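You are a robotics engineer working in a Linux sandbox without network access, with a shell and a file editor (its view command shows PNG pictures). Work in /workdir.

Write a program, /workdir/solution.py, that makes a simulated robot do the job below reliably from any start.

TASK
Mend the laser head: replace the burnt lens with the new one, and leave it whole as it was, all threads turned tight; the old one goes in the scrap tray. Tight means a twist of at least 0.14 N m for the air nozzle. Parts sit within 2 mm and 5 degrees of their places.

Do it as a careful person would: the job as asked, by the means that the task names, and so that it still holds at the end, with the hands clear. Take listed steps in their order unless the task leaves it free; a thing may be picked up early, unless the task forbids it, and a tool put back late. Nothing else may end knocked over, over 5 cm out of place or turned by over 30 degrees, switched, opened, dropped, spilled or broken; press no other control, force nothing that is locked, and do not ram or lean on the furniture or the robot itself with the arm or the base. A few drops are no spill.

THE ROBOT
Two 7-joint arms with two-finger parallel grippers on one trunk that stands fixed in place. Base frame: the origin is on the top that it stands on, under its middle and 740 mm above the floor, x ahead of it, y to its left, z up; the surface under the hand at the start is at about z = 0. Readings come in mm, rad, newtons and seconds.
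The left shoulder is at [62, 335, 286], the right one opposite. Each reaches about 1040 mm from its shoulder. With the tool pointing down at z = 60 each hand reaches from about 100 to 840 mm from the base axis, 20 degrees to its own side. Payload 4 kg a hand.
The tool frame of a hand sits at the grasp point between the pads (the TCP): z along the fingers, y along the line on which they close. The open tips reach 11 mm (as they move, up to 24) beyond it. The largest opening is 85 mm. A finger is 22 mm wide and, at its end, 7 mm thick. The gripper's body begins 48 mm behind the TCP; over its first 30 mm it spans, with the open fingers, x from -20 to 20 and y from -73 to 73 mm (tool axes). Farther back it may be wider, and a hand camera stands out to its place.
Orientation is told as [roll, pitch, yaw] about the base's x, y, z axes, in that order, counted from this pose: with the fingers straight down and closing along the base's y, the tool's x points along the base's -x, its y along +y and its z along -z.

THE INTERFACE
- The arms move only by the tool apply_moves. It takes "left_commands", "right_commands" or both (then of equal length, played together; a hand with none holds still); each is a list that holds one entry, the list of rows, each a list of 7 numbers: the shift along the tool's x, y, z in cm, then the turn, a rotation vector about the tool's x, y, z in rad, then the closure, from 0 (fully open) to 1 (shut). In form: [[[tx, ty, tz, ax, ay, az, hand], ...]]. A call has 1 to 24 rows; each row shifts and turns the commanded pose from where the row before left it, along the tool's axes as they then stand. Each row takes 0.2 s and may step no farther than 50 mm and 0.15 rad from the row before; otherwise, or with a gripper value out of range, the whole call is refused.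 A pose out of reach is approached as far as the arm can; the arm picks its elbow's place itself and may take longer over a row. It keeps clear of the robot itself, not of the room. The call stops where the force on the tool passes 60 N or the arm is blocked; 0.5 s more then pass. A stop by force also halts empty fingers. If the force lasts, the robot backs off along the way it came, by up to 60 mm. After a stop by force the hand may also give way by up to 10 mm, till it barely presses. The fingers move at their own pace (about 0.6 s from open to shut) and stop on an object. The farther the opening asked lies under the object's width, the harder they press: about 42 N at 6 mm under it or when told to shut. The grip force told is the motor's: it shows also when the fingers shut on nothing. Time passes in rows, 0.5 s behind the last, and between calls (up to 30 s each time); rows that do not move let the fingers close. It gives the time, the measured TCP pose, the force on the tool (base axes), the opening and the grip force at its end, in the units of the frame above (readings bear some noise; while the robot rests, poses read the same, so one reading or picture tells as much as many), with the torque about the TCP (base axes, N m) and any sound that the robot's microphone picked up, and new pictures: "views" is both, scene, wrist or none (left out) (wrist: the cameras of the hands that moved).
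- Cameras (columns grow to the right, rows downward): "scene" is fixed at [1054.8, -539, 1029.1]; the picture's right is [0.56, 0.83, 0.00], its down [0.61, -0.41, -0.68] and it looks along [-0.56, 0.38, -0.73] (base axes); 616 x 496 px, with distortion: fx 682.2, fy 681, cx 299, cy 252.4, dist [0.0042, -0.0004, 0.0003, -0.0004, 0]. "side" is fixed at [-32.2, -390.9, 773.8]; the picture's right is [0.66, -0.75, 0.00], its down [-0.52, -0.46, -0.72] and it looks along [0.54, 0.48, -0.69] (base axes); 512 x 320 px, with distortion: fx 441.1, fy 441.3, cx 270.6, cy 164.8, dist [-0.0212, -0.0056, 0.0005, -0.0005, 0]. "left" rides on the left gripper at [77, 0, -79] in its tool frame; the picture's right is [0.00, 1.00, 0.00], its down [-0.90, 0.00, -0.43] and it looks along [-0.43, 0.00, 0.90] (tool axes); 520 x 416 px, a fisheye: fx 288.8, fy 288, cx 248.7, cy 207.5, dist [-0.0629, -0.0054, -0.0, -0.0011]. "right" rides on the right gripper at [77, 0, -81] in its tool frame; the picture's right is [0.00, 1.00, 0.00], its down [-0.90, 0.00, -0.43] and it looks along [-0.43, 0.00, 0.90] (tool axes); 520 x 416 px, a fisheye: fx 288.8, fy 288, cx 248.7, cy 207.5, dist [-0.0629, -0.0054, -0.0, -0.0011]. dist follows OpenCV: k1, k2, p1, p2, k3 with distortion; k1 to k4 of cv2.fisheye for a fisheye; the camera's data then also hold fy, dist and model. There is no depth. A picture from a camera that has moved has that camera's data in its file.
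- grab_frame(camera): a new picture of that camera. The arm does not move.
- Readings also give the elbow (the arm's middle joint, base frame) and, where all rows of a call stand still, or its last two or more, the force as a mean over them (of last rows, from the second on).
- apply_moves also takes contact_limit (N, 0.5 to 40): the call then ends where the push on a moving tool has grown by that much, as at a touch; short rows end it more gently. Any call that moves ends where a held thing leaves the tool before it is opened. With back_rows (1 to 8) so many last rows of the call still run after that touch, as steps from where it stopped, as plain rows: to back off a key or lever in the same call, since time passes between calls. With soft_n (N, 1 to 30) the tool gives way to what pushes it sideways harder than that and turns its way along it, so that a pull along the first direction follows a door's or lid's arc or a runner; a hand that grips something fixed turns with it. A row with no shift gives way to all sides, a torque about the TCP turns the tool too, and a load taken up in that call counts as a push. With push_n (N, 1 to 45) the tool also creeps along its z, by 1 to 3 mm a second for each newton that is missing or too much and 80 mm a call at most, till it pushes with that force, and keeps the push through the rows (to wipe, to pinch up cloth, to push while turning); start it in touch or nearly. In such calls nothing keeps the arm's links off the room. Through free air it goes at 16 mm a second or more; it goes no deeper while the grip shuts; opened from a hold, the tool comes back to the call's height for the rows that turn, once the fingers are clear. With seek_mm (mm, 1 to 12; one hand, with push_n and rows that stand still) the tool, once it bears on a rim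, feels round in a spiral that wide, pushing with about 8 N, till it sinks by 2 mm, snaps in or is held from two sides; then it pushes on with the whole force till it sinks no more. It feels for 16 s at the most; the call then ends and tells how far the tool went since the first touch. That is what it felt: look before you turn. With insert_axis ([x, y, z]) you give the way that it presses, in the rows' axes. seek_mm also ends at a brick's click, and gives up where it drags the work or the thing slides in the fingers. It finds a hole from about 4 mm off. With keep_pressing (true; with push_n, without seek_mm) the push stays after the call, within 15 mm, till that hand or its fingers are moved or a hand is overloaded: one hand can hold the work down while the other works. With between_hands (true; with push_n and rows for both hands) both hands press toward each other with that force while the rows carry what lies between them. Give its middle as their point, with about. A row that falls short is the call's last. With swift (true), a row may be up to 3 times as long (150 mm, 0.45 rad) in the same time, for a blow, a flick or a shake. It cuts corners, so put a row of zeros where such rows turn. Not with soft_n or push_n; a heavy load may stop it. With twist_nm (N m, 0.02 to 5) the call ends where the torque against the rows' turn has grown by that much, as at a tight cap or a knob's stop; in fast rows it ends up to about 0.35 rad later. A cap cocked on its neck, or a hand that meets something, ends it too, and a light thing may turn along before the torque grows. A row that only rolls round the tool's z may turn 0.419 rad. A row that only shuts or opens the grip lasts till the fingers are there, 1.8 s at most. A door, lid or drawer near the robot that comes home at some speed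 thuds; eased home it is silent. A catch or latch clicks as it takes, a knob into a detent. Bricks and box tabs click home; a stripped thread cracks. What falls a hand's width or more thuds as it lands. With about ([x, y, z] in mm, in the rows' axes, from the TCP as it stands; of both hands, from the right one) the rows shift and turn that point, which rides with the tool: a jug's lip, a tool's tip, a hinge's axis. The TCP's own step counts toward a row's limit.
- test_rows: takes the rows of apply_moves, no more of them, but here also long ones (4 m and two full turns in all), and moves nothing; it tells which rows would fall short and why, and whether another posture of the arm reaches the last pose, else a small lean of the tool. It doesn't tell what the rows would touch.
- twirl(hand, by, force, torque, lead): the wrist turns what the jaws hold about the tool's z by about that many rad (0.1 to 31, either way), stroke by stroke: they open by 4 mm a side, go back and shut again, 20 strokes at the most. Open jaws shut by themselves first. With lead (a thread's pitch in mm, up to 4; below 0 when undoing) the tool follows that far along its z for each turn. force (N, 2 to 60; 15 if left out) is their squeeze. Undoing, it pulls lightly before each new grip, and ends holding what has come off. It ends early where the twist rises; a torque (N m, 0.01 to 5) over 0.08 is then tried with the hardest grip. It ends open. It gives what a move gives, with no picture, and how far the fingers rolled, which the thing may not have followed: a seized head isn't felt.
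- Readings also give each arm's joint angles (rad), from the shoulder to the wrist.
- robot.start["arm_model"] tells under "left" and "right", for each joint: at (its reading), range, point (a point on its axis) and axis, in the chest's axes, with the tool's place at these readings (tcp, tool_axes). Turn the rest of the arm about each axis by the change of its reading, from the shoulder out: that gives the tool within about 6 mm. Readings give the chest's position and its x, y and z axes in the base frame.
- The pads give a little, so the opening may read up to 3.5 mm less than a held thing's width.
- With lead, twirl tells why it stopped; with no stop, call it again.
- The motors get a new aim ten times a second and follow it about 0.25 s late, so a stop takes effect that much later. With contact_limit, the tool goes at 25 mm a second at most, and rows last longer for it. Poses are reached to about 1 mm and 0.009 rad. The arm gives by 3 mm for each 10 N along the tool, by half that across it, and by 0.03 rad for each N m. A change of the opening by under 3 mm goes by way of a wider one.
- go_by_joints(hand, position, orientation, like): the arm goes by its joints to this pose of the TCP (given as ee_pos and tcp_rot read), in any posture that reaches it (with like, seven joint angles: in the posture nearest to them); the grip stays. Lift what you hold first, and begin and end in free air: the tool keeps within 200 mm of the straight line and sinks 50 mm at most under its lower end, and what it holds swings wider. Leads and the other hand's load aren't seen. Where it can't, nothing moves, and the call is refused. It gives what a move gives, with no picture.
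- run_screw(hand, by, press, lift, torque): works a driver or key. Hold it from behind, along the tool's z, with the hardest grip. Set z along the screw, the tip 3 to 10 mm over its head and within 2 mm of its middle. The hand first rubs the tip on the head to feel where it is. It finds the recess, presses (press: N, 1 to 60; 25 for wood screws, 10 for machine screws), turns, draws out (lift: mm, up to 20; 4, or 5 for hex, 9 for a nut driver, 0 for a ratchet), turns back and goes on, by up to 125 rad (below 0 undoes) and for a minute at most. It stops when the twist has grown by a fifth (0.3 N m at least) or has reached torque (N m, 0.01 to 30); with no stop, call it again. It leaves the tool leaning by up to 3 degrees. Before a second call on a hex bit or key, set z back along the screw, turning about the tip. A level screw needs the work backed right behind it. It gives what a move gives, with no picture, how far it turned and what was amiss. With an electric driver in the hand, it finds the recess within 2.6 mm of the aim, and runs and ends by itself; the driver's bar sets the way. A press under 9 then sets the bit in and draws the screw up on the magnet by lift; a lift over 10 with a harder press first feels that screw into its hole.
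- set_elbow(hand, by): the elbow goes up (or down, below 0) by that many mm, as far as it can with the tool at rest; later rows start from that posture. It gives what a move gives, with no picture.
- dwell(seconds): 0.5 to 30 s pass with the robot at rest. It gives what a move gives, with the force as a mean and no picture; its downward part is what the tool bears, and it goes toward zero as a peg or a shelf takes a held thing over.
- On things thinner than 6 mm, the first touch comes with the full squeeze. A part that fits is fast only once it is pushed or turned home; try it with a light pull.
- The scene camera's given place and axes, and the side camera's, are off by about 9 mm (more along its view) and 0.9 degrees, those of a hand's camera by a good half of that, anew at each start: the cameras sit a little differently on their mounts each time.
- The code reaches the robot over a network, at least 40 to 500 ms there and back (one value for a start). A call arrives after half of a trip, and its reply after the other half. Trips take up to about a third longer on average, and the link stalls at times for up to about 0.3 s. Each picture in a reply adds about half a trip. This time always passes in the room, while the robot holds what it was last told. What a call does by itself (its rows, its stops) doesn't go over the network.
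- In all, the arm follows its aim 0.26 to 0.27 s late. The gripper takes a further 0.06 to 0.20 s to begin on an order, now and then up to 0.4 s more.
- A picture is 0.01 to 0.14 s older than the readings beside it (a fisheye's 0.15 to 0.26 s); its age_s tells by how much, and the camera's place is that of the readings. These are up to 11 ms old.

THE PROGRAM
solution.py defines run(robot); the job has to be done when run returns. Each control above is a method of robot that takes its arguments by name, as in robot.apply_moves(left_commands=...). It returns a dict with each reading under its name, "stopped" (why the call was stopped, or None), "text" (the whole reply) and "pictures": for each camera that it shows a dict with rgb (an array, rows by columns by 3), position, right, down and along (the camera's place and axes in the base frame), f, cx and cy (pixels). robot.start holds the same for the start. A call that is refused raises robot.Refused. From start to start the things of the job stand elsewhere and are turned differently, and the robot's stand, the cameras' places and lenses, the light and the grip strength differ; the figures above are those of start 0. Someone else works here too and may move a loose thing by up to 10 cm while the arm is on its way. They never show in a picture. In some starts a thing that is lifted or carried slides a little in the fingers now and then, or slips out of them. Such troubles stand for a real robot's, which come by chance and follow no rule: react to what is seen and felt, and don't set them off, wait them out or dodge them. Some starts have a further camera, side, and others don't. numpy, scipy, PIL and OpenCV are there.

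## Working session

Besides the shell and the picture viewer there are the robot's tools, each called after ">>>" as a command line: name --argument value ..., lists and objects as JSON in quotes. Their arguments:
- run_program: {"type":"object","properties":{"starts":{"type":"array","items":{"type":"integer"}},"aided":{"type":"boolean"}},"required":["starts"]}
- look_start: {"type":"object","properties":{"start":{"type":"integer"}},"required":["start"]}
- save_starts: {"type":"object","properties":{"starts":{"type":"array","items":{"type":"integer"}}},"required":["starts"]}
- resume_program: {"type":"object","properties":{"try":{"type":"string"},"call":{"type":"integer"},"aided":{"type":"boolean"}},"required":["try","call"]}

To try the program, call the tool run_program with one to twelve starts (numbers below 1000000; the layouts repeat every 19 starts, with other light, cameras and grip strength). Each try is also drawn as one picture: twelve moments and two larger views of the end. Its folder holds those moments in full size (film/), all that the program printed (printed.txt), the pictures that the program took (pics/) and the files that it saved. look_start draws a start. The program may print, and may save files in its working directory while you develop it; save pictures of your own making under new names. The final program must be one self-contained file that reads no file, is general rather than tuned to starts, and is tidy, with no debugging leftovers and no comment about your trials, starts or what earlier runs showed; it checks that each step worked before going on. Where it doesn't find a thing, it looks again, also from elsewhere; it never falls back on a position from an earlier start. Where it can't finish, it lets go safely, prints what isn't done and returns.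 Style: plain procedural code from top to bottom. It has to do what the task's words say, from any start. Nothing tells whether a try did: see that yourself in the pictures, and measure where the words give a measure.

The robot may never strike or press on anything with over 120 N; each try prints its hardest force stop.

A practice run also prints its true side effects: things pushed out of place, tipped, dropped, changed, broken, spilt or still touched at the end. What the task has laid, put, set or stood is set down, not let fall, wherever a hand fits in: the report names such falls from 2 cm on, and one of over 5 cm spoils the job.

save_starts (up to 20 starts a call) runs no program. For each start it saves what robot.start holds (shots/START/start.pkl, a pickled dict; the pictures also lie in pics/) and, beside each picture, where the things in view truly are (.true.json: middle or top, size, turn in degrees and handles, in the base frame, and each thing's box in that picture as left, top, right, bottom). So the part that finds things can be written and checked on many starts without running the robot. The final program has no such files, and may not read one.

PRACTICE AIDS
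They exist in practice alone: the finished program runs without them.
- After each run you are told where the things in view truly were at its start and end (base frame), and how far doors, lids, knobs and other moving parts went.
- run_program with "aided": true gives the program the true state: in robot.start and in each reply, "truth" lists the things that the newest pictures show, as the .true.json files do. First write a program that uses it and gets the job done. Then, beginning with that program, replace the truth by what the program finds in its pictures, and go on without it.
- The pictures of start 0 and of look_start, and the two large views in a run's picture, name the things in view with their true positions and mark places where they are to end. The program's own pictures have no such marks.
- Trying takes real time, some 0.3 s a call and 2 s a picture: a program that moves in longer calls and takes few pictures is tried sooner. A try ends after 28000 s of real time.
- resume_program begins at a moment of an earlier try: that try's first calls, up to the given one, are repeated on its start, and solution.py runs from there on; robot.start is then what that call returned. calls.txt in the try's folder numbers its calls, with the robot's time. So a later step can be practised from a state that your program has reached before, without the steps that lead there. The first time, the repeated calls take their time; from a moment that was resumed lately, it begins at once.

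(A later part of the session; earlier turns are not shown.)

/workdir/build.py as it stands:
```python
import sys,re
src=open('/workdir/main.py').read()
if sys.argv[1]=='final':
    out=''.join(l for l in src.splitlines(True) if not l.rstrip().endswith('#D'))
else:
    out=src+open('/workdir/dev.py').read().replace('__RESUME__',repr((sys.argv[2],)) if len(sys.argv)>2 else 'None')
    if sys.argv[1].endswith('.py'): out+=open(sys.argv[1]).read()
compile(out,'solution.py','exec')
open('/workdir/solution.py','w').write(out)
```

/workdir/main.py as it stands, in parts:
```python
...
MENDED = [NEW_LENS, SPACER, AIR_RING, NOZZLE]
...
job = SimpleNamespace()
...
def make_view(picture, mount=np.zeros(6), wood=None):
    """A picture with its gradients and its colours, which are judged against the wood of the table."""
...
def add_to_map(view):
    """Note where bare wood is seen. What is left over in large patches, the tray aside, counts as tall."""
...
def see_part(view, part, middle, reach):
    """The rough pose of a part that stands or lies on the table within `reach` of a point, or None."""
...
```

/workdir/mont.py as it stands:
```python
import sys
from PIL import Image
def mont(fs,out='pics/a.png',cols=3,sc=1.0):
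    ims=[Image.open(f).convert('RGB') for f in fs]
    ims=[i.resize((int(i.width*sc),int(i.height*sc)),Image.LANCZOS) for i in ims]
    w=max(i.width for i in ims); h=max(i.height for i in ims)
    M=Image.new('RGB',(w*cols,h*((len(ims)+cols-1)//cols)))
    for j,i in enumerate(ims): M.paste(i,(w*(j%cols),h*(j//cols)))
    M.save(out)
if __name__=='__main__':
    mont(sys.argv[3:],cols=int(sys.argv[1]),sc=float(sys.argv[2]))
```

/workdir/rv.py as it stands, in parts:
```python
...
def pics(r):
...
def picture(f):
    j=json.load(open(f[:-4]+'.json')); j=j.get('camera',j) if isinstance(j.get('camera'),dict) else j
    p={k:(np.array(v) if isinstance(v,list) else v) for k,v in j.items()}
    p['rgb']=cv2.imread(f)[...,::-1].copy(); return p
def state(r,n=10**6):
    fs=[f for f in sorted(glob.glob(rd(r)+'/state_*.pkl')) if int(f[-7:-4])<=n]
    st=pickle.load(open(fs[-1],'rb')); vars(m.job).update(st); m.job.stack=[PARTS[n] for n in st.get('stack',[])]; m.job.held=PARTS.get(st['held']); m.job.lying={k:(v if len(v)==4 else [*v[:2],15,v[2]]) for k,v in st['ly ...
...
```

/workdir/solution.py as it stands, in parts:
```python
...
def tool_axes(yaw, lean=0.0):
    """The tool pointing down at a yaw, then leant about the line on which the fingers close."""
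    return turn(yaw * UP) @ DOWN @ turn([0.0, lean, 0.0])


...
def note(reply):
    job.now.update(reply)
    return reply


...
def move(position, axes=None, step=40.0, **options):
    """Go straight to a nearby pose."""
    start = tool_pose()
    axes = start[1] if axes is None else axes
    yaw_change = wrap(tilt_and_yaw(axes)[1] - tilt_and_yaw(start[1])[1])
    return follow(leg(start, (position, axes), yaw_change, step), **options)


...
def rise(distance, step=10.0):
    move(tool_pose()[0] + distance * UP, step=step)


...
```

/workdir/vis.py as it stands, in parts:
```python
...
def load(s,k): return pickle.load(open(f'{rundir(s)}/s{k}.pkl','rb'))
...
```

View /workdir/runs/044_start75/film.png

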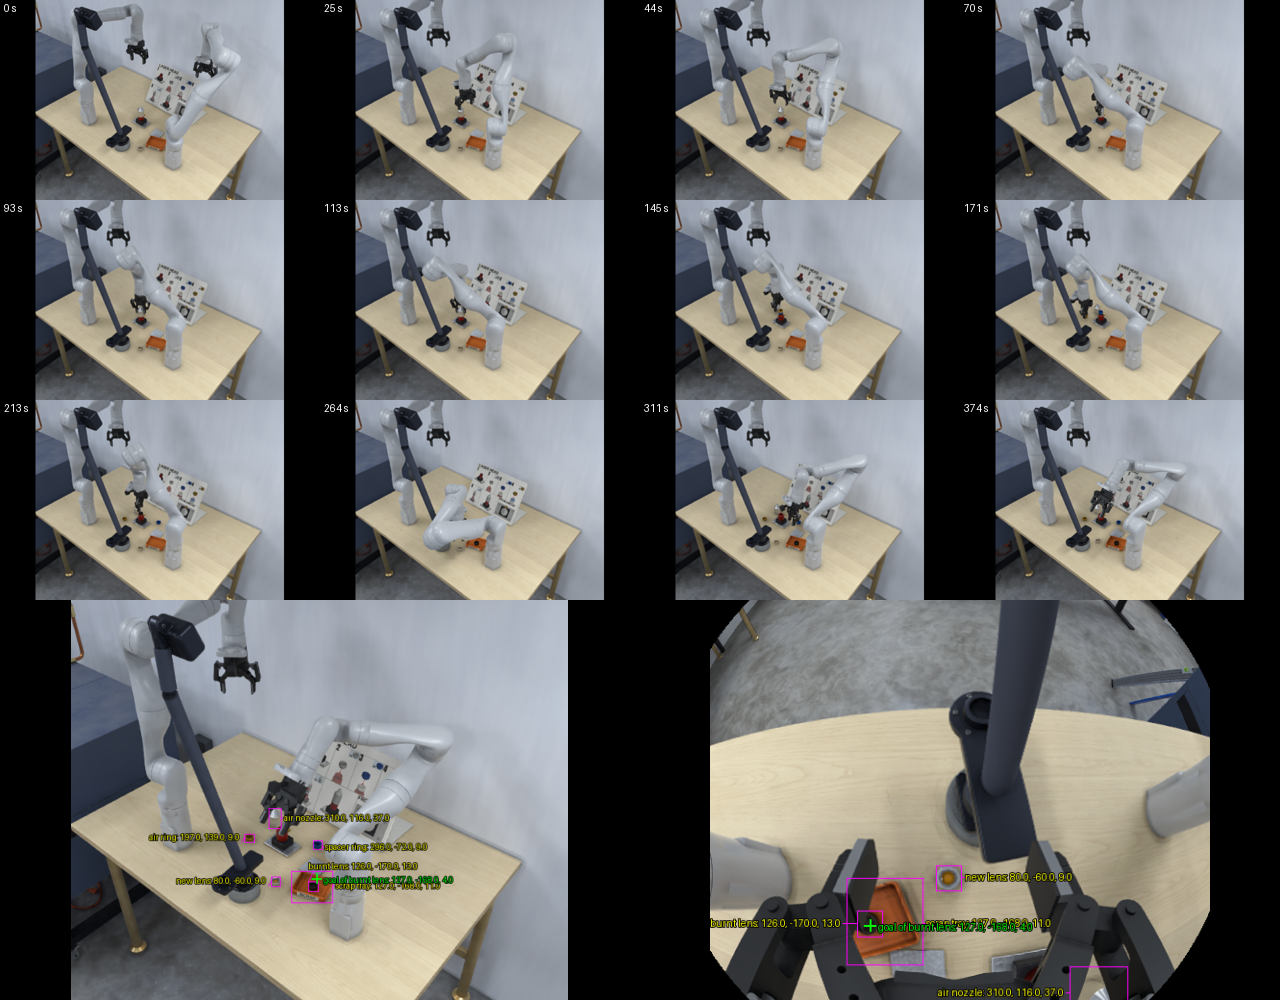

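```bash
cd /workdir && cat > t28.py <<'E'
import json,glob,numpy as np,os
rows={}
for d in sorted(glob.glob('shots/*')):
    s=int(os.path.basename(d)); T={}
    for f in glob.glob(d+'/**/*.true.json',recursive=True):
        j=json.load(open(f)); j=j if isinstance(j,list) else j.get('things',j)
        for t in j: T[t['name']]=t.get('centre') or t.get('middle') or t.get('top')
    rows.setdefault(s%19,{}).update({k:v for k,v in T.items()})
for k in sorted(rows):
    T=rows[k]; L=T.get('new lens')
    print(k,{n:np.round(v[:2]).astype(int).tolist() for n,v in T.items() if n in('new lens','air nozzle','head scrap','leaflet')}, 'to shoulder',L and round(np.hypot(L[0]-62,L[1]+335)),'to mast',L and round(np.hypot(L[0],L[1])))
E
python t28.py; python - <<'E'
import pickle,numpy as np
np.set_printoptions(precision=3,suppress=True)
s=pickle.load(open('/workdir/shots/19/start.pkl','rb'))
print(s['arm_model']['right'])
E
grep -h "GRASP FAILED\|TRAVEL SHORT\|STRAIGHTEN\|OVERTURNED" runs/0{37,41,44}_*/log.txt | cut -c1-150
```

```text
0 {'new lens': [492, 23], 'air nozzle': [322, -13], 'head scrap': [592, -67], 'leaflet': [335, 197]} to shoulder 560 to mast 493
1 {'new lens': [341, 183], 'air nozzle': [237, 228], 'head scrap': [183, -42], 'leaflet': [521, 139]} to shoulder 588 to mast 387
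2 {'new lens': [211, 145], 'air nozzle': [337, 178], 'head scrap': [283, -92], 'leaflet': [559, 246]} to shoulder 503 to mast 256
3 {'new lens': [350, 171], 'air nozzle': [287, 178], 'head scrap': [233, -92], 'leaflet': [499, 120]} to shoulder 582 to mast 390
4 {'new lens': [487, 46], 'air nozzle': [322, -13], 'head scrap': [592, -67], 'leaflet': [469, 222]} to shoulder 571 to mast 489
5 {'new lens': [163, 64], 'air nozzle': [237, 128], 'head scrap': [183, -142], 'leaflet': [503, 14]} to shoulder 412 to mast 175
6 {'new lens': [217, 138], 'air nozzle': [237, 28], 'head scrap': [131, -173], 'leaflet': [498, 23]} to shoulder 498 to mast 257
7 {'new lens': [381, 208], 'air nozzle': [287, 228], 'head scrap': [253, -19], 'leaflet': [546, 248]} to shoulder 630 to mast 434
8 {'new lens': [90, -60], 'air nozzle': [237, 128], 'head scrap': [127, 79], 'leaflet': [485, 150]} to shoulder 276 to mast 108
9 {'new lens': [303, -55], 'air nozzle': [237, 128], 'head scrap': [183, -142], 'leaflet': [482, 98]} to shoulder 369 to mast 308
10 {'new lens': [223, 15], 'air nozzle': [287, 178], 'head scrap': [233, -92], 'leaflet': [509, 112]} to shoulder 385 to mast 224
11 {'new lens': [606, -51], 'air nozzle': [472, -63], 'head scrap': [742, -117], 'leaflet': [417, 188]} to shoulder 614 to mast 608
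12 {'new lens': [497, -17], 'air nozzle': [572, -63], 'head scrap': [842, -116], 'leaflet': [624, 182]} to shoulder 539 to mast 497
13 {'new lens': [643, -19], 'air nozzle': [472, -63], 'head scrap': [742, -116], 'leaflet': [535, 136]} to shoulder 661 to mast 643
14 {'new lens': [222, 137], 'air nozzle': [337, 178], 'head scrap': [284, -56], 'leaflet': [578, 244]} to shoulder 498 to mast 261
15 {'new lens': [587, -162], 'air nozzle': [472, -63], 'head scrap': [742, -116], 'leaflet': [407, 157]} to shoulder 553 to mast 609
16 {'new lens': [575, 48], 'air nozzle': [472, -63], 'head scrap': [703, -64], 'leaflet': [518, 191]} to shoulder 640 to mast 577
17 {'new lens': [148, 70], 'air nozzle': [287, 178], 'head scrap': [223, -57], 'leaflet': [481, 200]} to shoulder 414 to mast 164
18 {'new lens': [37, -113], 'air nozzle': [237, 28], 'head scrap': [127, -168], 'leaflet': [517, -71]} to shoulder 223 to mast 119
{'at': [-0.44384, 0.30316, -1.09886, 1.41476, 0.26913, 1.58319, 2.50926], 'range': [[-3.05433, 3.05433], [-2.19911, 2.19911], [-3.05433, 3.05433], [0.03491, 2.53073], [-3.05433, 3.05433], [-2.04204, 2.04204], [-3.05433, 3.05433]], 'point': [[60.0, -330.0, -128.3], [57.7, -334.9, 0.0], [111.7, -367.6, 200.8], [164.8, -389.6, 403.3], [329.3, -261.6, 407.9], [414.6, -198.9, 409.4], [414.8, -198.6, 242.0]], 'axis': [[0.0, 0.0, 1.0], [0.4294, 0.9031, 0.0], [-0.2697, 0.1282, -0.9544], [-0.5724, 0.7756, 0.2659], [-0.8068, -0.5906, -0.0141], [-0.5907, 0.8069, 0.0], [-0.0014, -0.001, 1.0]], 'slides': [False, False, False, False, False, False, False], 'tcp': [415.0, -198.4, 99.9], 'tool_axes': [[-1.0, 0.0005, -0.0014], [0.0005, 1.0, 0.001], [0.0014, 0.001, -1.0]]}
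 317 OVERTURNED air ring
 399 OVERTURNED air ring
 417 OVERTURNED air ring
 435 OVERTURNED air ring
 453 OVERTURNED air ring
 502 OVERTURNED air ring
 207 OVERTURNED new lens
   2 TRAVEL SHORT [288. 232. 300.] [298.2 208.5 408.3] None
   5 TRAVEL SHORT [288. 232. 300.] [316.  175.8 430.4] None
   9 TRAVEL SHORT [288. 232. 300.] [328.4 147.5 448.9] None
  12 TRAVEL SHORT [288. 232. 300.] [343.7 113.8 466.3] None
  16 TRAVEL SHORT [288. 232. 300.] [340.4 116.5 470.5] None
  19 TRAVEL SHORT [288. 232. 300.] [336.6 122.8 473.4] None
  23 TRAVEL SHORT [288. 232. 300.] [332.7 128.3 473.5] None
  26 TRAVEL SHORT [288. 232. 300.] [328.8 134.1 474.6] None
 268 OVERTURNED air ring
 169 TRAVEL SHORT [  45.72 -112.39   64.67] [  40.8 -114.6  170.1] None
 248 OVERTURNED air ring
 305 GRASP FAILED air nozzle [-0.29  0.07  0.5 ] 70.100
 250 OVERTURNED air ring
 267 STRAIGHTEN [0.478, 1.009, 0.848, 2.351, -2.094, 1.592, 2.777]
 213 TRAVEL SHORT [ 72.03 -61.54  66.62] [ 90.6 -91.2 157. ] stopped in row 10 (right hand): the arm was blocked; the commanded pose is now the measur
 216 TRAVEL SHORT [ 72.03 -61.54  66.62] [ 90.6 -91.3 157. ] None
 246 OVERTURNED new lens
 300 STRAIGHTEN [2.957, -1.88, 1.599, 2.173, 0.976, 1.192, 1.112]
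 333 STRAIGHTEN [3.06, -1.47, 1.644, 2.285, 0.913, 0.951, 1.035]
 366 STRAIGHTEN [3.061, -1.44, 1.67, 2.285, 0.89, 0.923, 1.065]
 399 STRAIGHTEN [3.06, -1.428, 1.669, 2.288, 0.894, 0.918, 1.052]
```

```bash
cd /workdir && python - <<'E'
from rv import *
from mont import mont
P=pics('runs/044_start75')
print({n:f for n,(f,l) in P.items() if n>180})
mont([P[n][0] for n in (186,199,203,210,225,246)],cols=3)
E
```

```text
{182: 'runs/044_start75/pics/214_right.png', 186: 'runs/044_start75/pics/219_right.png', 199: 'runs/044_start75/pics/232_right.png', 203: 'runs/044_start75/pics/237_right.png', 210: 'runs/044_start75/pics/244_right.png', 225: 'runs/044_start75/pics/260_right.png', 246: 'runs/044_start75/pics/282_right.png'}
```

View /workdir/pics/a.png

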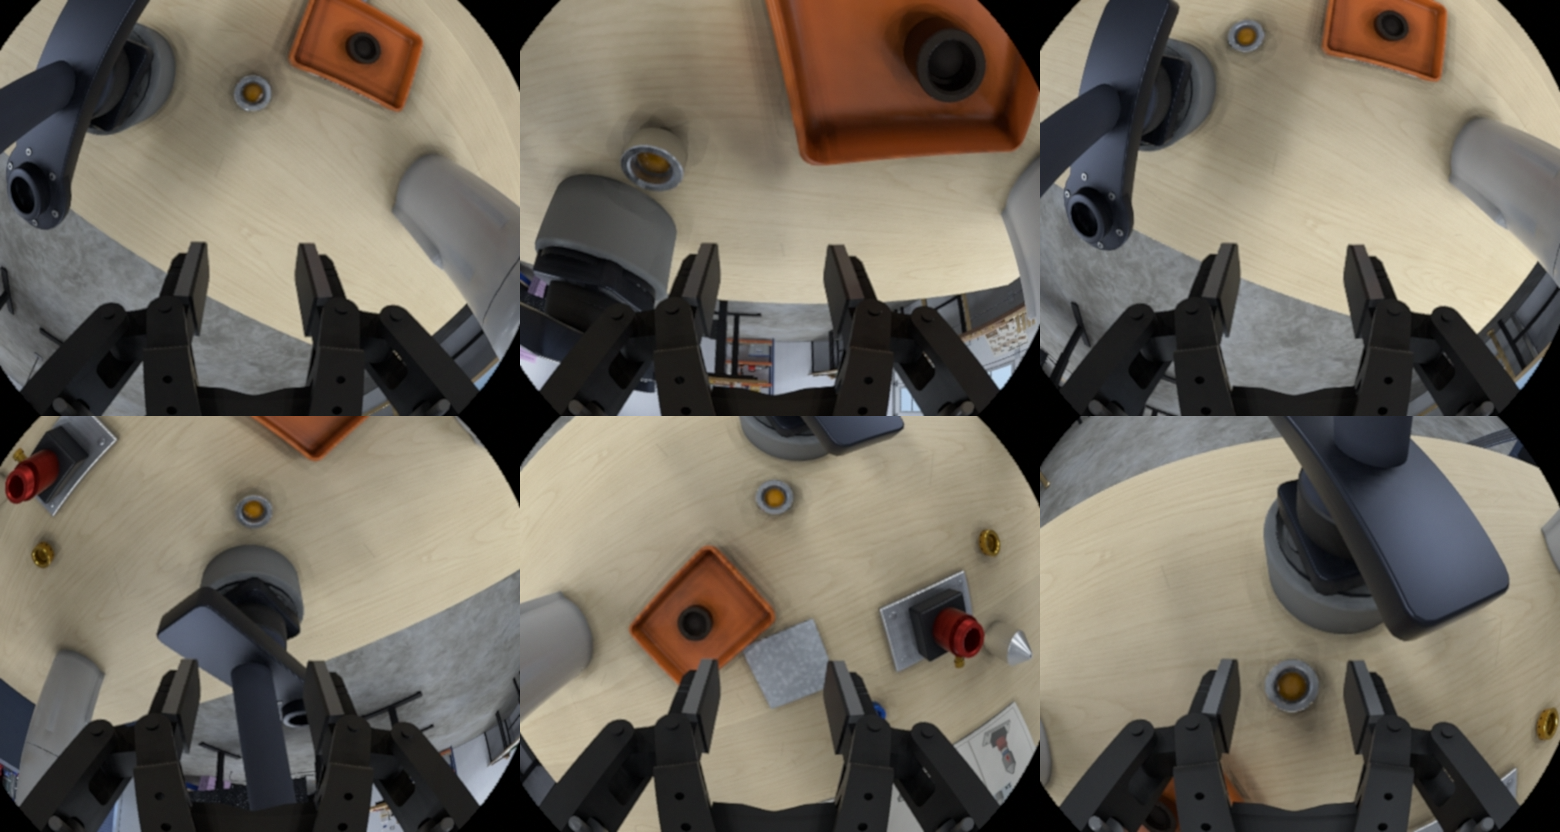

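```bash
cd /workdir && cat > t29.py <<'E'
from rv import *
st=state('runs/044_start72',260); print(st['stack'],st['lying'],st['head'])
m.job.stack=m.MENDED[:2]; m.job.lying={'air nozzle':[367,-113,21,74],'burnt lens':[741,-118,15,21]}
ims=[]
for n in (332,337,341,345,358,370,414,423,499,504):
    v=m.make_view(picture(f'runs/042_start72/pics/{n}_right.png'),st['mount'],st['wood_tone'])
    m.add_to_map(v)
    print(n,v['pose'][0])
    p=m.see_part(v,m.AIR_RING,v['pose'][0],min(1.2*v['pose'][0][2],360)); print('  ->',p)
    if n in (332,370,414,423):
        im=np.stack([m.job.bare*255,(m.job.to_tall>0)*255,m.job.bare*255],-1).astype(np.uint8)[::-1,::-1]; ims.append(im)
cv2.imwrite('pics/a.png',cv2.resize(np.hstack(ims),None,fx=1.2,fy=1.2))
E
python t29.py
```

```text
['new lens', 'spacer'] {'air nozzle': [np.float64(379.83651126437445), np.float64(-133.69885661653072), np.float64(21.00000000000001), np.float64(73.39879497383333)], 'air ring': [np.float64(462.2144859097773), np.float64(-210.40004100039607), np.float64(15.00000000000012), np.float64(17.0)], 'burnt lens': [np.float64(743.2207596886606), np.float64(-115.70062745908562), np.float64(15.000000000000114), np.float64(17.0)]} [471.74 -62.42 139.  ]
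332 [480.46 -60.25 257.5 ]
       see air ring [485.17 -26.25  17.     0.     0.  ] edge 4.783 match 0.203
       fallen [465.56 -29.43  15.     0.85  -1.32] 1.08
  -> [485.17 -26.25  17.     0.     0.  ]
337 [497.28 -22.43 256.9 ]
       see air ring [461.51 -31.21  17.     0.     0.  ] edge 4.781 match 0.235
       fallen [479.67 -34.67  15.     0.65   1.43] 1.006
  -> [461.51 -31.21  17.     0.     0.  ]
341 [471.61 -28.27 256.73]
       see air ring [489.52 -31.96  17.     0.     0.  ] edge 4.084 match 0.206
       fallen [486.32 -35.1   15.     0.99   1.22] 1.012
  -> [489.52 -31.96  17.     0.     0.  ]
345 [501.08 -32.44 257.79]
       see air ring [461.65 -28.79  17.     0.     0.  ] edge 4.359 match 0.212
       fallen [481.48 -34.11  15.     0.97   1.24] 0.972
  -> [461.65 -28.79  17.     0.     0.  ]
358 [471.08 -29.1  386.59]
       see air ring [489.56 -34.1   17.     0.     0.  ] edge 5.079 match 0.217
       fallen [469.66 -27.96  15.    -0.68  -1.42] 1.234
  -> [489.56 -34.1   17.     0.     0.  ]
370 [590.96 -25.17 367.6 ]
       see air ring [609.46 323.48  17.     0.     0.  ] edge 5.723 match 0.72
       fallen [586.13 323.4   15.     1.26   0.94] 2.403
  -> [609.46 323.48  17.     0.     0.  ]
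414 [544.72 207.85 222.2 ]
       see air ring None edge 0.0 match 0.0
       fallen [286.58 -58.79  15.    -0.     1.57] 0.0
  -> None
423 [654.09  71.58 292.05]
       see air ring [481.74 319.44  17.     0.     0.  ] edge 4.922 match 0.23
       fallen [485.85 316.05  15.    -0.13   1.57] 2.012
  -> [481.74 319.44  17.     0.     0.  ]
499 [472.85 -73.03 296.68]
       see air ring [483.84 -24.54  17.     0.     0.  ] edge 5.032 match 0.196
       fallen [482.65 -26.56  15.     0.46   1.5 ] 1.079
  -> [483.84 -24.54  17.     0.     0.  ]
504 [ 472.84 -145.62  237.08]
       see air ring None edge 0.0 match 0.0
       fallen [ 196.84 -430.12   15.     -0.      1.57] 0.0
  -> None
```

View /workdir/pics/a.png

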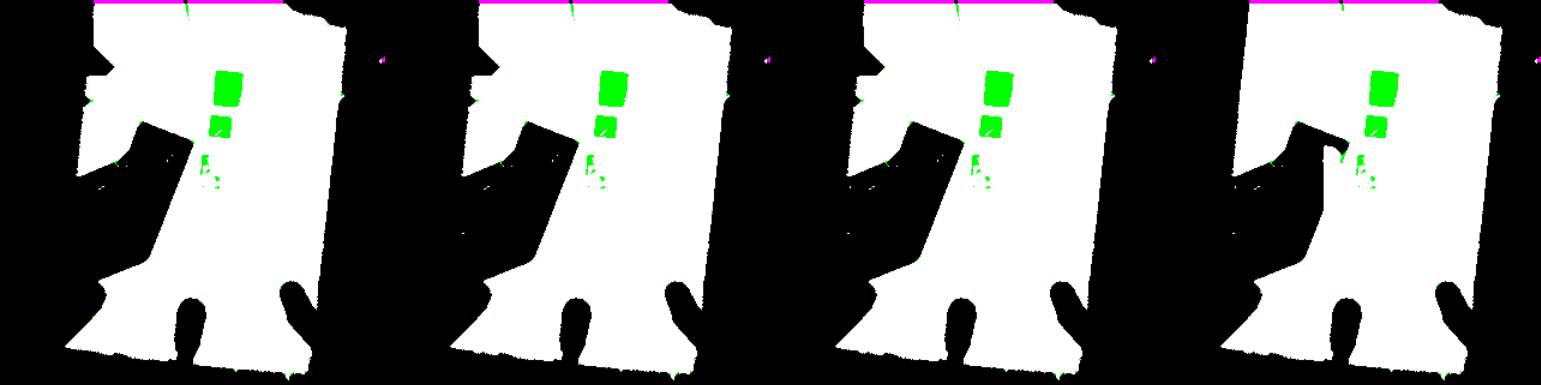

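```bash
cd /workdir && python - <<'E'
import glob,re
for f in sorted(glob.glob('runs/0[2-4]*/log.txt')):
    if int(f[5:8])<25: continue
    L=open(f).read().split('\n')
    for i,l in enumerate(L):
        g=re.search(r'^\s*(\d+)\s+see (.*?) (\[.*\]|None) edge (\S+) match (\S+)',l)
        if g and g[3]!='None' and float(g[5])<0.75:
            fal=re.search(r'fallen (\[.*\]) (\S+)',L[i+1])
            print(f[5:17],g[1],g[2],[round(float(x)) for x in g[3][1:-1].split()[:2]],g[4],g[5],'| fallen',fal and fal[2])
E
```

```text
027_start7/l 435 new lens [319, 243] 5.290 0.166 | fallen 0.858
027_start7/l 455 new lens [318, 245] 5.921 0.160 | fallen 0.887
027_start7/l 531 spacer [334, 131] 4.907 0.545 | fallen 0.878
027_start7/l 549 spacer [332, 127] 4.855 0.530 | fallen 0.876
027_start7/l 568 spacer [329, 126] 5.090 0.506 | fallen 0.855
027_start7/l 586 spacer [328, 129] 5.218 0.532 | fallen 0.873
027_start7/l 607 spacer [334, 128] 5.014 0.546 | fallen 0.889
027_start7/l 626 spacer [331, 125] 5.116 0.527 | fallen 0.866
027_start7/l 644 spacer [328, 125] 4.959 0.525 | fallen 0.871
027_start7/l 662 spacer [323, 125] 4.923 0.517 | fallen 0.865
027_start7/l 681 spacer [335, 128] 4.901 0.539 | fallen 0.884
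027_start7/l 700 spacer [331, 126] 4.991 0.526 | fallen 0.885
027_start7/l 718 spacer [335, 128] 4.996 0.547 | fallen 0.893
027_start7/l 736 spacer [335, 127] 5.060 0.520 | fallen 0.884
027_start7/l 754 spacer [333, 126] 4.925 0.538 | fallen 0.894
027_start7/l 772 spacer [333, 127] 5.077 0.521 | fallen 0.877
027_start7/l 790 spacer [334, 127] 4.994 0.514 | fallen 0.884
027_start7/l 808 spacer [331, 125] 4.919 0.536 | fallen 0.869
027_start7/l 828 spacer [334, 128] 5.035 0.530 | fallen 0.882
027_start7/l 847 spacer [332, 126] 4.867 0.540 | fallen 0.871
027_start7/l 865 spacer [333, 128] 5.075 0.542 | fallen 0.885
027_start7/l 883 spacer [334, 127] 5.047 0.506 | fallen 0.892
027_start7/l 901 spacer [329, 128] 4.981 0.539 | fallen 0.883
027_start7/l 919 spacer [336, 127] 5.018 0.521 | fallen 0.888
027_start7/l 941 spacer [337, 128] 4.964 0.515 | fallen 0.878
027_start7/l 959 spacer [330, 127] 4.900 0.537 | fallen 0.874
027_start7/l 978 spacer [326, 122] 5.083 0.512 | fallen 0.875
027_start7/l 998 spacer [331, 126] 4.692 0.540 | fallen 0.876
027_start7/l 1017 spacer [338, 129] 5.111 0.516 | fallen 0.880
027_start7/l 1037 spacer [333, 126] 4.989 0.531 | fallen 0.880
027_start7/l 1055 spacer [333, 127] 4.853 0.514 | fallen 0.870
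027_start7/l 1075 spacer [333, 128] 4.967 0.548 | fallen 0.876
027_start7/l 1097 spacer [332, 128] 5.086 0.537 | fallen 0.866
027_start7/l 1118 spacer [332, 128] 5.072 0.548 | fallen 0.873
027_start7/l 1137 spacer [330, 125] 4.823 0.522 | fallen 0.876
027_start7/l 1155 spacer [329, 127] 4.976 0.514 | fallen 0.871
027_start7/l 1173 spacer [331, 125] 4.923 0.544 | fallen 0.879
027_start7/l 1192 spacer [334, 129] 5.093 0.520 | fallen 0.901
027_start7/l 1211 spacer [331, 125] 4.928 0.521 | fallen 0.874
027_start7/l 1229 spacer [332, 126] 4.960 0.540 | fallen 0.876
027_start7/l 1249 spacer [331, 130] 5.645 0.511 | fallen 0.876
027_start7/l 1267 spacer [331, 131] 4.961 0.525 | fallen 0.868
027_start7/l 1285 spacer [331, 124] 5.036 0.533 | fallen 0.880
027_start7/l 1304 spacer [335, 129] 5.017 0.535 | fallen 0.882
027_start7/l 1322 spacer [325, 123] 5.095 0.529 | fallen 0.872
027_start7/l 1340 spacer [331, 126] 5.108 0.538 | fallen 0.879
027_start7/l 1359 spacer [333, 128] 5.155 0.507 | fallen 0.877
027_start7/l 1378 spacer [335, 129] 4.992 0.545 | fallen 0.889
027_start7/l 1396 spacer [331, 126] 4.918 0.534 | fallen 0.884
027_start7/l 1414 spacer [335, 130] 4.698 0.524 | fallen 0.870
027_start7/l 1433 spacer [328, 126] 4.792 0.526 | fallen 0.883
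027_start7/l 1451 spacer [337, 133] 5.128 0.528 | fallen 0.880
027_start7/l 1469 spacer [330, 125] 4.899 0.529 | fallen 0.889
027_start7/l 1487 spacer [332, 129] 4.884 0.540 | fallen 0.880
027_start7/l 1505 spacer [333, 126] 4.900 0.528 | fallen 0.879
027_start7/l 1523 spacer [332, 128] 4.789 0.520 | fallen 0.873
027_start7/l 1541 spacer [332, 128] 4.816 0.541 | fallen 0.874
028_start1/l 42 new lens [337, 186] 7.529 0.302 | fallen 0.610
028_start10/ 43 new lens [226, 14] 8.781 0.610 | fallen 0.614
028_start12/ 176 new lens [596, -35] 6.005 0.227 | fallen 0.882
028_start18/ 42 new lens [37, -114] 9.825 0.713 | fallen 0.587
028_start8/l 41 new lens [94, -58] 8.356 0.688 | fallen 0.635
029_start10/ 42 new lens [223, 14] 8.687 0.656 | fallen 0.614
029_start11/ 105 air nozzle [520, -108] 6.978 0.618 | fallen 0.691
029_start11/ 109 air nozzle [530, -48] 6.097 0.656 | fallen 0.713
029_start11/ 269 air nozzle [656, -121] 7.013 0.635 | fallen 0.704
029_start11/ 318 air nozzle [524, -108] 6.454 0.625 | fallen 0.616
029_start11/ 322 air nozzle [674, -149] 7.176 0.630 | fallen 0.634
029_start11/ 326 air nozzle [567, -104] 6.655 0.613 | fallen 0.638
029_start11/ 330 air nozzle [652, -127] 7.029 0.619 | fallen 0.637
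029_start11/ 345 air nozzle [658, -72] 7.078 0.628 | fallen 0.634
029_start11/ 360 air nozzle [658, -72] 7.117 0.631 | fallen 0.643
029_start11/ 372 air nozzle [651, -126] 7.349 0.629 | fallen 0.632
029_start11/ 384 air nozzle [657, -72] 6.976 0.625 | fallen 0.633
029_start11/ 397 air nozzle [652, -127] 6.891 0.625 | fallen 0.638
029_start11/ 477 air nozzle [651, -125] 7.412 0.626 | fallen 0.639
029_start11/ 496 air nozzle [552, -70] 7.869 0.529 | fallen 0.585
029_start11/ 500 air nozzle [539, -68] 7.888 0.634 | fallen 0.606
029_start11/ 509 air nozzle [555, -73] 7.878 0.509 | fallen 0.599
029_start11/ 518 air nozzle [540, -70] 7.786 0.649 | fallen 0.610
029_start11/ 527 air nozzle [556, -74] 8.219 0.519 | fallen 0.600
029_start11/ 536 air nozzle [540, -69] 8.028 0.649 | fallen 0.616
029_start11/ 563 new lens [568, -75] 6.785 0.231 | fallen 0.586
029_start11/ 567 new lens [563, -77] 4.201 0.184 | fallen 0.599
029_start11/ 571 spacer [521, -66] 6.770 0.229 | fallen 0.277
029_start11/ 575 spacer [537, -80] 5.413 0.293 | fallen 0.316
029_start11/ 579 air ring [485, -24] 5.216 0.202 | fallen 0.351
029_start11/ 583 air ring [464, -31] 5.109 0.213 | fallen 0.384
029_start11/ 587 new lens [564, -77] 4.223 0.189 | fallen 0.603
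029_start11/ 596 new lens [564, -77] 4.165 0.185 | fallen 0.601
029_start11/ 612 new lens [565, -75] 4.208 0.175 | fallen 0.603
029_start11/ 627 new lens [568, -76] 4.483 0.159 | fallen 0.605
029_start11/ 641 new lens [566, -77] 3.953 0.181 | fallen 0.603
029_start11/ 645 new lens [567, -75] 4.595 0.189 | fallen 0.572
029_start11/ 649 new lens [568, -76] 4.302 0.165 | fallen 0.610
029_start11/ 663 new lens [567, -76] 4.018 0.187 | fallen 0.607
029_start16/ 357 air ring [449, -172] 4.645 0.559 | fallen 0.853
029_start16/ 378 air ring [447, -181] 4.302 0.569 | fallen 0.819
029_start17/ 309 air nozzle [129, 146] 7.519 0.730 | fallen 0.651
029_start17/ 313 air nozzle [222, 28] 8.133 0.447 | fallen 0.628
029_start17/ 317 air nozzle [187, -4] 7.586 0.690 | fallen 0.635
029_start17/ 321 air nozzle [221, 26] 8.524 0.441 | fallen 0.641
029_start8/l 42 new lens [94, -59] 8.295 0.661 | fallen 0.644
031_start22/ 251 spacer [364, -194] 5.535 0.487 | fallen 4.358
031_start22/ 281 spacer [369, -181] 5.146 0.487 | fallen 4.242
031_start22/ 315 spacer [369, -182] 5.642 0.506 | fallen 5.263
031_start24/ 124 air ring [340, -52] 6.786 0.710 | fallen 3.635
031_start24/ 128 air ring [339, -51] 4.365 0.569 | fallen 3.269
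031_start24/ 238 air ring [266, 159] 7.363 0.248 | fallen 3.429
031_start24/ 267 air ring [288, 33] 4.219 0.553 | fallen 3.318
031_start24/ 297 air ring [291, 28] 4.399 0.570 | fallen 3.294
031_start24/ 327 air ring [292, 23] 4.169 0.574 | fallen 3.400
031_start24/ 356 air ring [288, 23] 4.297 0.570 | fallen 3.404
031_start24/ 385 air ring [286, 26] 4.593 0.572 | fallen 3.552
031_start24/ 417 air ring [292, 26] 4.376 0.570 | fallen 3.568
031_start24/ 446 air ring [287, 22] 4.303 0.581 | fallen 3.364
032_start24/ 238 air ring [265, 156] 7.409 0.250 | fallen 3.468
033_start24/ 238 air ring [266, 158] 7.343 0.244 | fallen 3.421
034_start22/ 258 spacer [369, -178] 5.241 0.519 | fallen 4.346
035_start24/ 238 air ring [266, 158] 7.337 0.244 | fallen 3.423
036_start7/l 516 spacer [333, 125] 5.057 0.514 | fallen 4.591
036_start7/l 606 air ring [332, 129] 4.765 0.553 | fallen 3.654
036_start7/l 641 air ring [332, 121] 4.558 0.591 | fallen 3.804
037_start39/ 127 air ring [395, 91] 5.804 0.623 | fallen 2.525
037_start39/ 131 air ring [394, 91] 4.543 0.570 | fallen 3.658
037_start39/ 236 air ring [394, 91] 4.645 0.573 | fallen 3.619
037_start39/ 265 air ring [265, 258] 7.077 0.250 | fallen 2.159
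037_start39/ 269 air ring [386, 208] 4.944 0.335 | fallen 2.840
037_start39/ 354 air ring [339, 249] 4.301 0.549 | fallen 3.385
037_start39/ 536 air ring [281, 30] 4.952 0.567 | fallen 3.466
037_start40/ 347 air nozzle [272, 186] 11.476 0.703 | fallen 2.069
037_start40/ 351 air nozzle [272, 186] 11.785 0.688 | fallen 2.148
037_start41/ 247 spacer [278, 253] 6.822 0.748 | fallen 2.553
041_start53/ 232 spacer [523, -171] 6.279 0.645 | fallen 2.311
041_start53/ 300 air ring [454, -178] 4.902 0.477 | fallen 3.607
041_start53/ 329 air ring [447, -179] 5.108 0.541 | fallen 3.871
044_start72/ 282 air ring [551, -153] 4.869 0.577 | fallen 4.141
```

```bash
cd /workdir && python - <<'E'
import glob,re,collections,numpy as np
D=collections.defaultdict(list)
for f in sorted(glob.glob('runs/0[3-4]*/log.txt')):
    L=open(f).read().split('\n'); name=None; tilt=0
    for i,l in enumerate(L):
        g=re.search(r'(?:  see|ON HEAD) (.*?) (\[|None)',l)
        if g: name=g[1]
        g=re.search(r'  pose .* tilt \[(.*?)\]',l)
        if g: tilt=np.linalg.norm([float(x) for x in g[1].split()])
        g=re.search(r'^\s*(\d+)\s+two views \[(.*?)\] (\S+) match (\S+) rim (\S+)',l)
        if g and name!='air nozzle':
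            z=float(g[2].split()[2]); ov='OVERTURNED' in L[i+1]
            if z<40: D[name,ov].append((z,float(g[5]),float(g[3]),float(g[4])))
            if (tilt>0.1 or ov) and z<40: print(f[5:17],g[1],name,'lean %.2f'%tilt,'z',z,'edge',g[3],'match',g[4],'rim',g[5],'OV' if ov else '')
for k,v in D.items():
    v=np.array(v); v=v[v[:,2]>5]; print(k,len(v),'z',np.percentile(v[:,0],[0,5,50,95,100]).round(1),'rim',np.percentile(v[:,1],[0,5,50,95,100]).round(2))
E
```

```text
031_start22/ 220 spacer lean 0.00 z 11.84 edge 6.149 match 0.999 rim -0.113 OV
034_start22/ 220 spacer lean 0.00 z 14.96 edge 5.966 match 0.975 rim -0.015 OV
036_start7/l 417 new lens lean 0.00 z 12.09 edge 6.986 match 0.196 rim 0.092 OV
036_start7/l 485 spacer lean 0.00 z 11.88 edge 6.433 match 1.000 rim -0.039 OV
036_start7/l 576 air ring lean 0.00 z 11.3 edge 6.068 match 1.000 rim -0.098 OV
037_start39/ 317 air ring lean 0.00 z 11.0 edge 6.476 match 1.000 rim -0.089 OV
037_start39/ 399 air ring lean 0.00 z 11.64 edge 5.734 match 1.000 rim -0.155 OV
037_start39/ 417 air ring lean 0.00 z 12.15 edge 5.758 match 1.000 rim -0.122 OV
037_start39/ 435 air ring lean 0.00 z 11.23 edge 5.574 match 1.000 rim -0.108 OV
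037_start39/ 453 air ring lean 0.00 z 11.0 edge 5.887 match 1.000 rim -0.141 OV
037_start39/ 502 air ring lean 0.00 z 11.0 edge 5.965 match 1.000 rim -0.128 OV
037_start40/ 207 new lens lean 0.00 z 12.86 edge 6.975 match 0.510 rim -0.012 OV
041_start51/ 186 new lens lean 0.35 z 15.45 edge 6.845 match 1.000 rim 0.495 
041_start53/ 268 air ring lean 0.00 z 12.79 edge 6.481 match 0.993 rim 0.275 OV
041_start56/ 174 new lens lean 0.50 z 16.57 edge 7.527 match 0.572 rim 0.589 
041_start61/ 248 air ring lean 0.00 z 12.02 edge 5.773 match 1.000 rim -0.105 OV
044_start72/ 250 air ring lean 0.00 z 13.72 edge 6.124 match 1.000 rim 0.255 OV
044_start75/ 199 new lens lean 0.50 z 11.0 edge 3.848 match 0.000 rim 0.548 
044_start75/ 246 new lens lean 0.75 z 11.08 edge 6.143 match 0.999 rim 0.547 OV
('new lens', False) 43 z [13.5 15.  16.1 17.7 20.1] rim [0.43 0.45 0.52 0.7  0.78]
('spacer', False) 41 z [14.8 15.3 16.  17.4 17.5] rim [0.25 0.29 0.42 0.51 0.56]
('air ring', False) 42 z [11.6 15.1 15.9 18.4 18.6] rim [-0.06  0.32  0.48  0.57  0.63]
('spacer', True) 3 z [11.8 11.8 11.9 14.7 15. ] rim [-0.11 -0.11 -0.04 -0.02 -0.02]
('new lens', True) 3 z [11.1 11.2 12.1 12.8 12.9] rim [-0.01 -0.    0.09  0.5   0.55]
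('air ring', True) 10 z [11.  11.  11.5 13.3 13.7] rim [-0.16 -0.15 -0.11  0.27  0.28]
('burnt lens', False) 3 z [15.4 15.4 15.5 15.9 15.9] rim [0.52 0.52 0.55 0.57 0.57]
```

```bash
cd /workdir && python build.py final && python - <<'E'
s=open('/workdir/solution.py').read()
s+='''

np.set_printoptions(precision=2,suppress=True,linewidth=200)
def show(tag):
    n=job.now; print(tag,n['t'],n['right_ee_pos'],n['right_tcp_rot'],n['right_joint angles'],n['right_elbow'],n.get('stopped'))
def run(robot):
    vars(job).update(robot=robot, now=dict(robot.start), closure=0.44, held=None)
    show('start'); print(robot.start['text'][-400:])
    rise(60); show('rise')
    for pos,yaw in (((100,-60,260),2.97),):
        b=float(np.arctan2(pos[1]+335,pos[0]-62))
        try:
            r=note(robot.go_by_joints(hand='right',position=list(map(float,pos)),orientation=[0.0,0.0,yaw],like=[-b,0.0,0.0,2.0,0.0,1.1,0.0])); show('joints'); print(r['text'][-300:])
        except robot.Refused as e: print('refused',e)
    ax=tool_axes(2.967,0.2)
    for z in (200,160,120,90,66):
        move(np.array([72,-61.5,z]),ax); show(z)
    for z in (120,200):
        move(np.array([72,-61.5,z]),ax); show(z)
    pos=(330,-100,300); b=float(np.arctan2(pos[1]+335,pos[0]-62))
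    r=note(robot.go_by_joints(hand='right',position=list(map(float,pos)),orientation=[0.0,0.0,b+2.45-np.pi*2+1.0],like=[-b,0.0,0.0,1.6,0.0,1.5,0.0])); show('home')
'''
open('/workdir/solution.py','w').write(s)
E
```

```text
(no output)
```

>>> resume_program --try "044_start75" --call 213

```text
start 75: the program ran to its end; ended at 316 s after 10 calls; force stops 0; side effects: none; picture: runs/045_start75/film.png
truly, at the start (base frame, mm): new lens middle [37.0, -113.0, 9.0], turned 157.0 degrees; air nozzle middle [237.0, 28.0, 102.0], turned -96.0 degrees; head scrap top [127.0, -168.0, 4.0], turned -77.0 degrees; leaflet middle [517.0, -71.0, 133.0], turned -98.0 degrees
truly, at the end (base frame, mm): new lens middle [68.0, -60.0, 9.0], turned 155.0 degrees; spacer ring middle [296.0, -72.0, 9.0], turned -71.0 degrees; air ring middle [197.0, 139.0, 9.0], turned -84.0 degrees; air nozzle middle [310.0, 116.0, 37.0], turned -122.0 degrees; burnt lens middle [126.0, -170.0, 13.0], turned 172.0 degrees; head scrap top [127.0, -168.0, 4.0], turned -77.0 degrees; leaflet middle [517.0, -71.0, 133.0], turned -98.0 degrees; scrap tray middle [127.0, -168.0, 11.0], turned -77.0 degrees
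start 293.9 [91.0, -91.1, 157.2] [-0.008, -0.239, 2.964] [3.081, -0.508, 1.602, 2.379, 0.398, 0.757, -1.937] [262.1, -328.3, 656.9] stopped in row 10 (right hand): the arm was blocked; the commanded pose is now the measured one
t_gripper_force: 0.1
right_joint angles: [3.081, -0.508, 1.602, 2.379, 0.398, 0.757, -1.937]
right_elbow: [262.1, -328.3, 656.9]
right joints allow a turn about the tool's z of: [0.0, 0.0]
chest position: [-0.0, -0.1, 285.9]
chest axes: [[1.0, 0.0, 0.0], [0.0, 1.0, 0.0], [0.0, 0.0, 1.0]]
stops so far: 1
stopped in row 10 (right hand): the arm was blocked; the commanded pose is now the measured one
rise 295.9 [90.1, -92.1, 217.6] [-0.009, -0.239, 2.962] [2.85, -0.485, 1.295, 2.257, 0.281, 0.988, -1.908] [246.9, -377.6, 659.6] None
joints 305.6 [100.2, -60.3, 259.4] [0.005, 0.0, 2.969] [-0.653, -0.866, -1.049, 2.019, -0.717, 1.634, -0.419] [-202.0, -139.1, 554.6] None
ue: [0.01, -0.02, -0.05]
right_grip_width: 47.4
right_gripper_force: 0.0
right_joint angles: [-0.653, -0.866, -1.049, 2.019, -0.717, 1.634, -0.419]
right_elbow: [-202.0, -139.1, 554.6]
chest position: [-0.0, -0.1, 285.9]
chest axes: [[1.0, 0.0, 0.0], [0.0, 1.0, 0.0], [0.0, 0.0, 1.0]]
stops so far: 1
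200 306.6 [70.9, -59.5, 200.4] [-0.005, 0.201, 2.965] [-0.487, -1.129, -1.044, 2.14, -0.817, 1.546, -0.511] [-281.0, -157.9, 461.4] None
160 307.6 [73.4, -60.7, 159.4] [-0.002, 0.199, 2.967] [-0.511, -1.178, -1.129, 2.217, -0.906, 1.478, -0.473] [-285.2, -147.5, 441.4] None
120 308.4 [70.4, -60.8, 118.6] [0.004, 0.204, 2.969] [-0.524, -1.255, -1.213, 2.272, -1.009, 1.442, -0.452] [-293.7, -137.3, 406.0] None
90 309.2 [70.8, -61.6, 90.7] [-0.002, 0.199, 2.967] [-0.539, -1.297, -1.279, 2.316, -1.094, 1.408, -0.422] [-292.5, -128.3, 395.3] None
66 310.0 [73.0, -61.7, 67.5] [-0.002, 0.199, 2.967] [-0.559, -1.335, -1.34, 2.342, -1.168, 1.384, -0.396] [-294.5, -120.5, 378.4] None
120 311.0 [71.5, -63.4, 120.3] [0.001, 0.195, 2.969] [-0.527, -1.243, -1.208, 2.283, -1.005, 1.438, -0.436] [-291.1, -136.7, 413.3] None
200 312.0 [73.5, -59.7, 201.0] [0.002, 0.202, 2.962] [-0.494, -1.119, -1.056, 2.135, -0.81, 1.538, -0.52] [-282.5, -156.0, 464.1] None
home 316.1 [330.0, -99.9, 300.0] [-0.003, 0.002, -2.112] [0.049, 0.199, -0.778, 1.723, 0.141, 1.278, 0.171] [141.6, -334.9, 698.7] None
```

```bash
cd /workdir && cp final_v1.py solution.py && python - <<'E'
import json,glob
for s in (19,34,37):
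    f=glob.glob(f'shots/{s}/**/*scene*.true.json',recursive=True)[0]
    j=json.load(open(f)); j=j if isinstance(j,list) else j.get('things',j)
    for t in j:
        if t['name']=='leaflet': print(s,t)
E
ls runs | tail -45 | tr '\n' ' '; python mont.py 3 1.0 $(ls shots/34/pics/*scene.png shots/19/pics/*scene.png shots/31/pics/*scene.png)
```

```text
19 {'name': 'leaflet', 'centre': [335.0, 197.0, 133.0], 'size': [420.0, 193.0, 265.0], 'yaw': -2.0, 'tilt': 0, 'foot_top_z': [0.0, 265.0], 'box': [326, 48, 589, 345]}
34 {'name': 'leaflet', 'centre': [407.0, 157.0, 133.0], 'size': [420.0, 193.0, 265.0], 'yaw': -21.0, 'tilt': 0, 'foot_top_z': [0.0, 265.0], 'box': [240, 126, 384, 287]}
37 {'name': 'leaflet', 'centre': [517.0, -71.0, 133.0], 'size': [420.0, 193.0, 265.0], 'yaw': -98.0, 'tilt': 0, 'foot_top_z': [0.0, 265.0], 'box': [317, 55, 548, 286]}
033_start24 034_start22 035_start24 036_start7 037_start38 037_start39 037_start40 037_start41 037_start42 037_start43 037_start44 037_start45 037_start46 037_start47 037_start48 037_start49 041_start50 041_start51 041_start52 041_start53 041_start54 041_start55 041_start56 041_start57 041_start58 041_start59 041_start61 041_start64 042_start65 042_start66 042_start67 042_start68 042_start69 042_start70 042_start71 042_start72 042_start73 042_start74 042_start75 042_start76 043_start72 044_start68 044_start72 044_start75 045_start75 
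```

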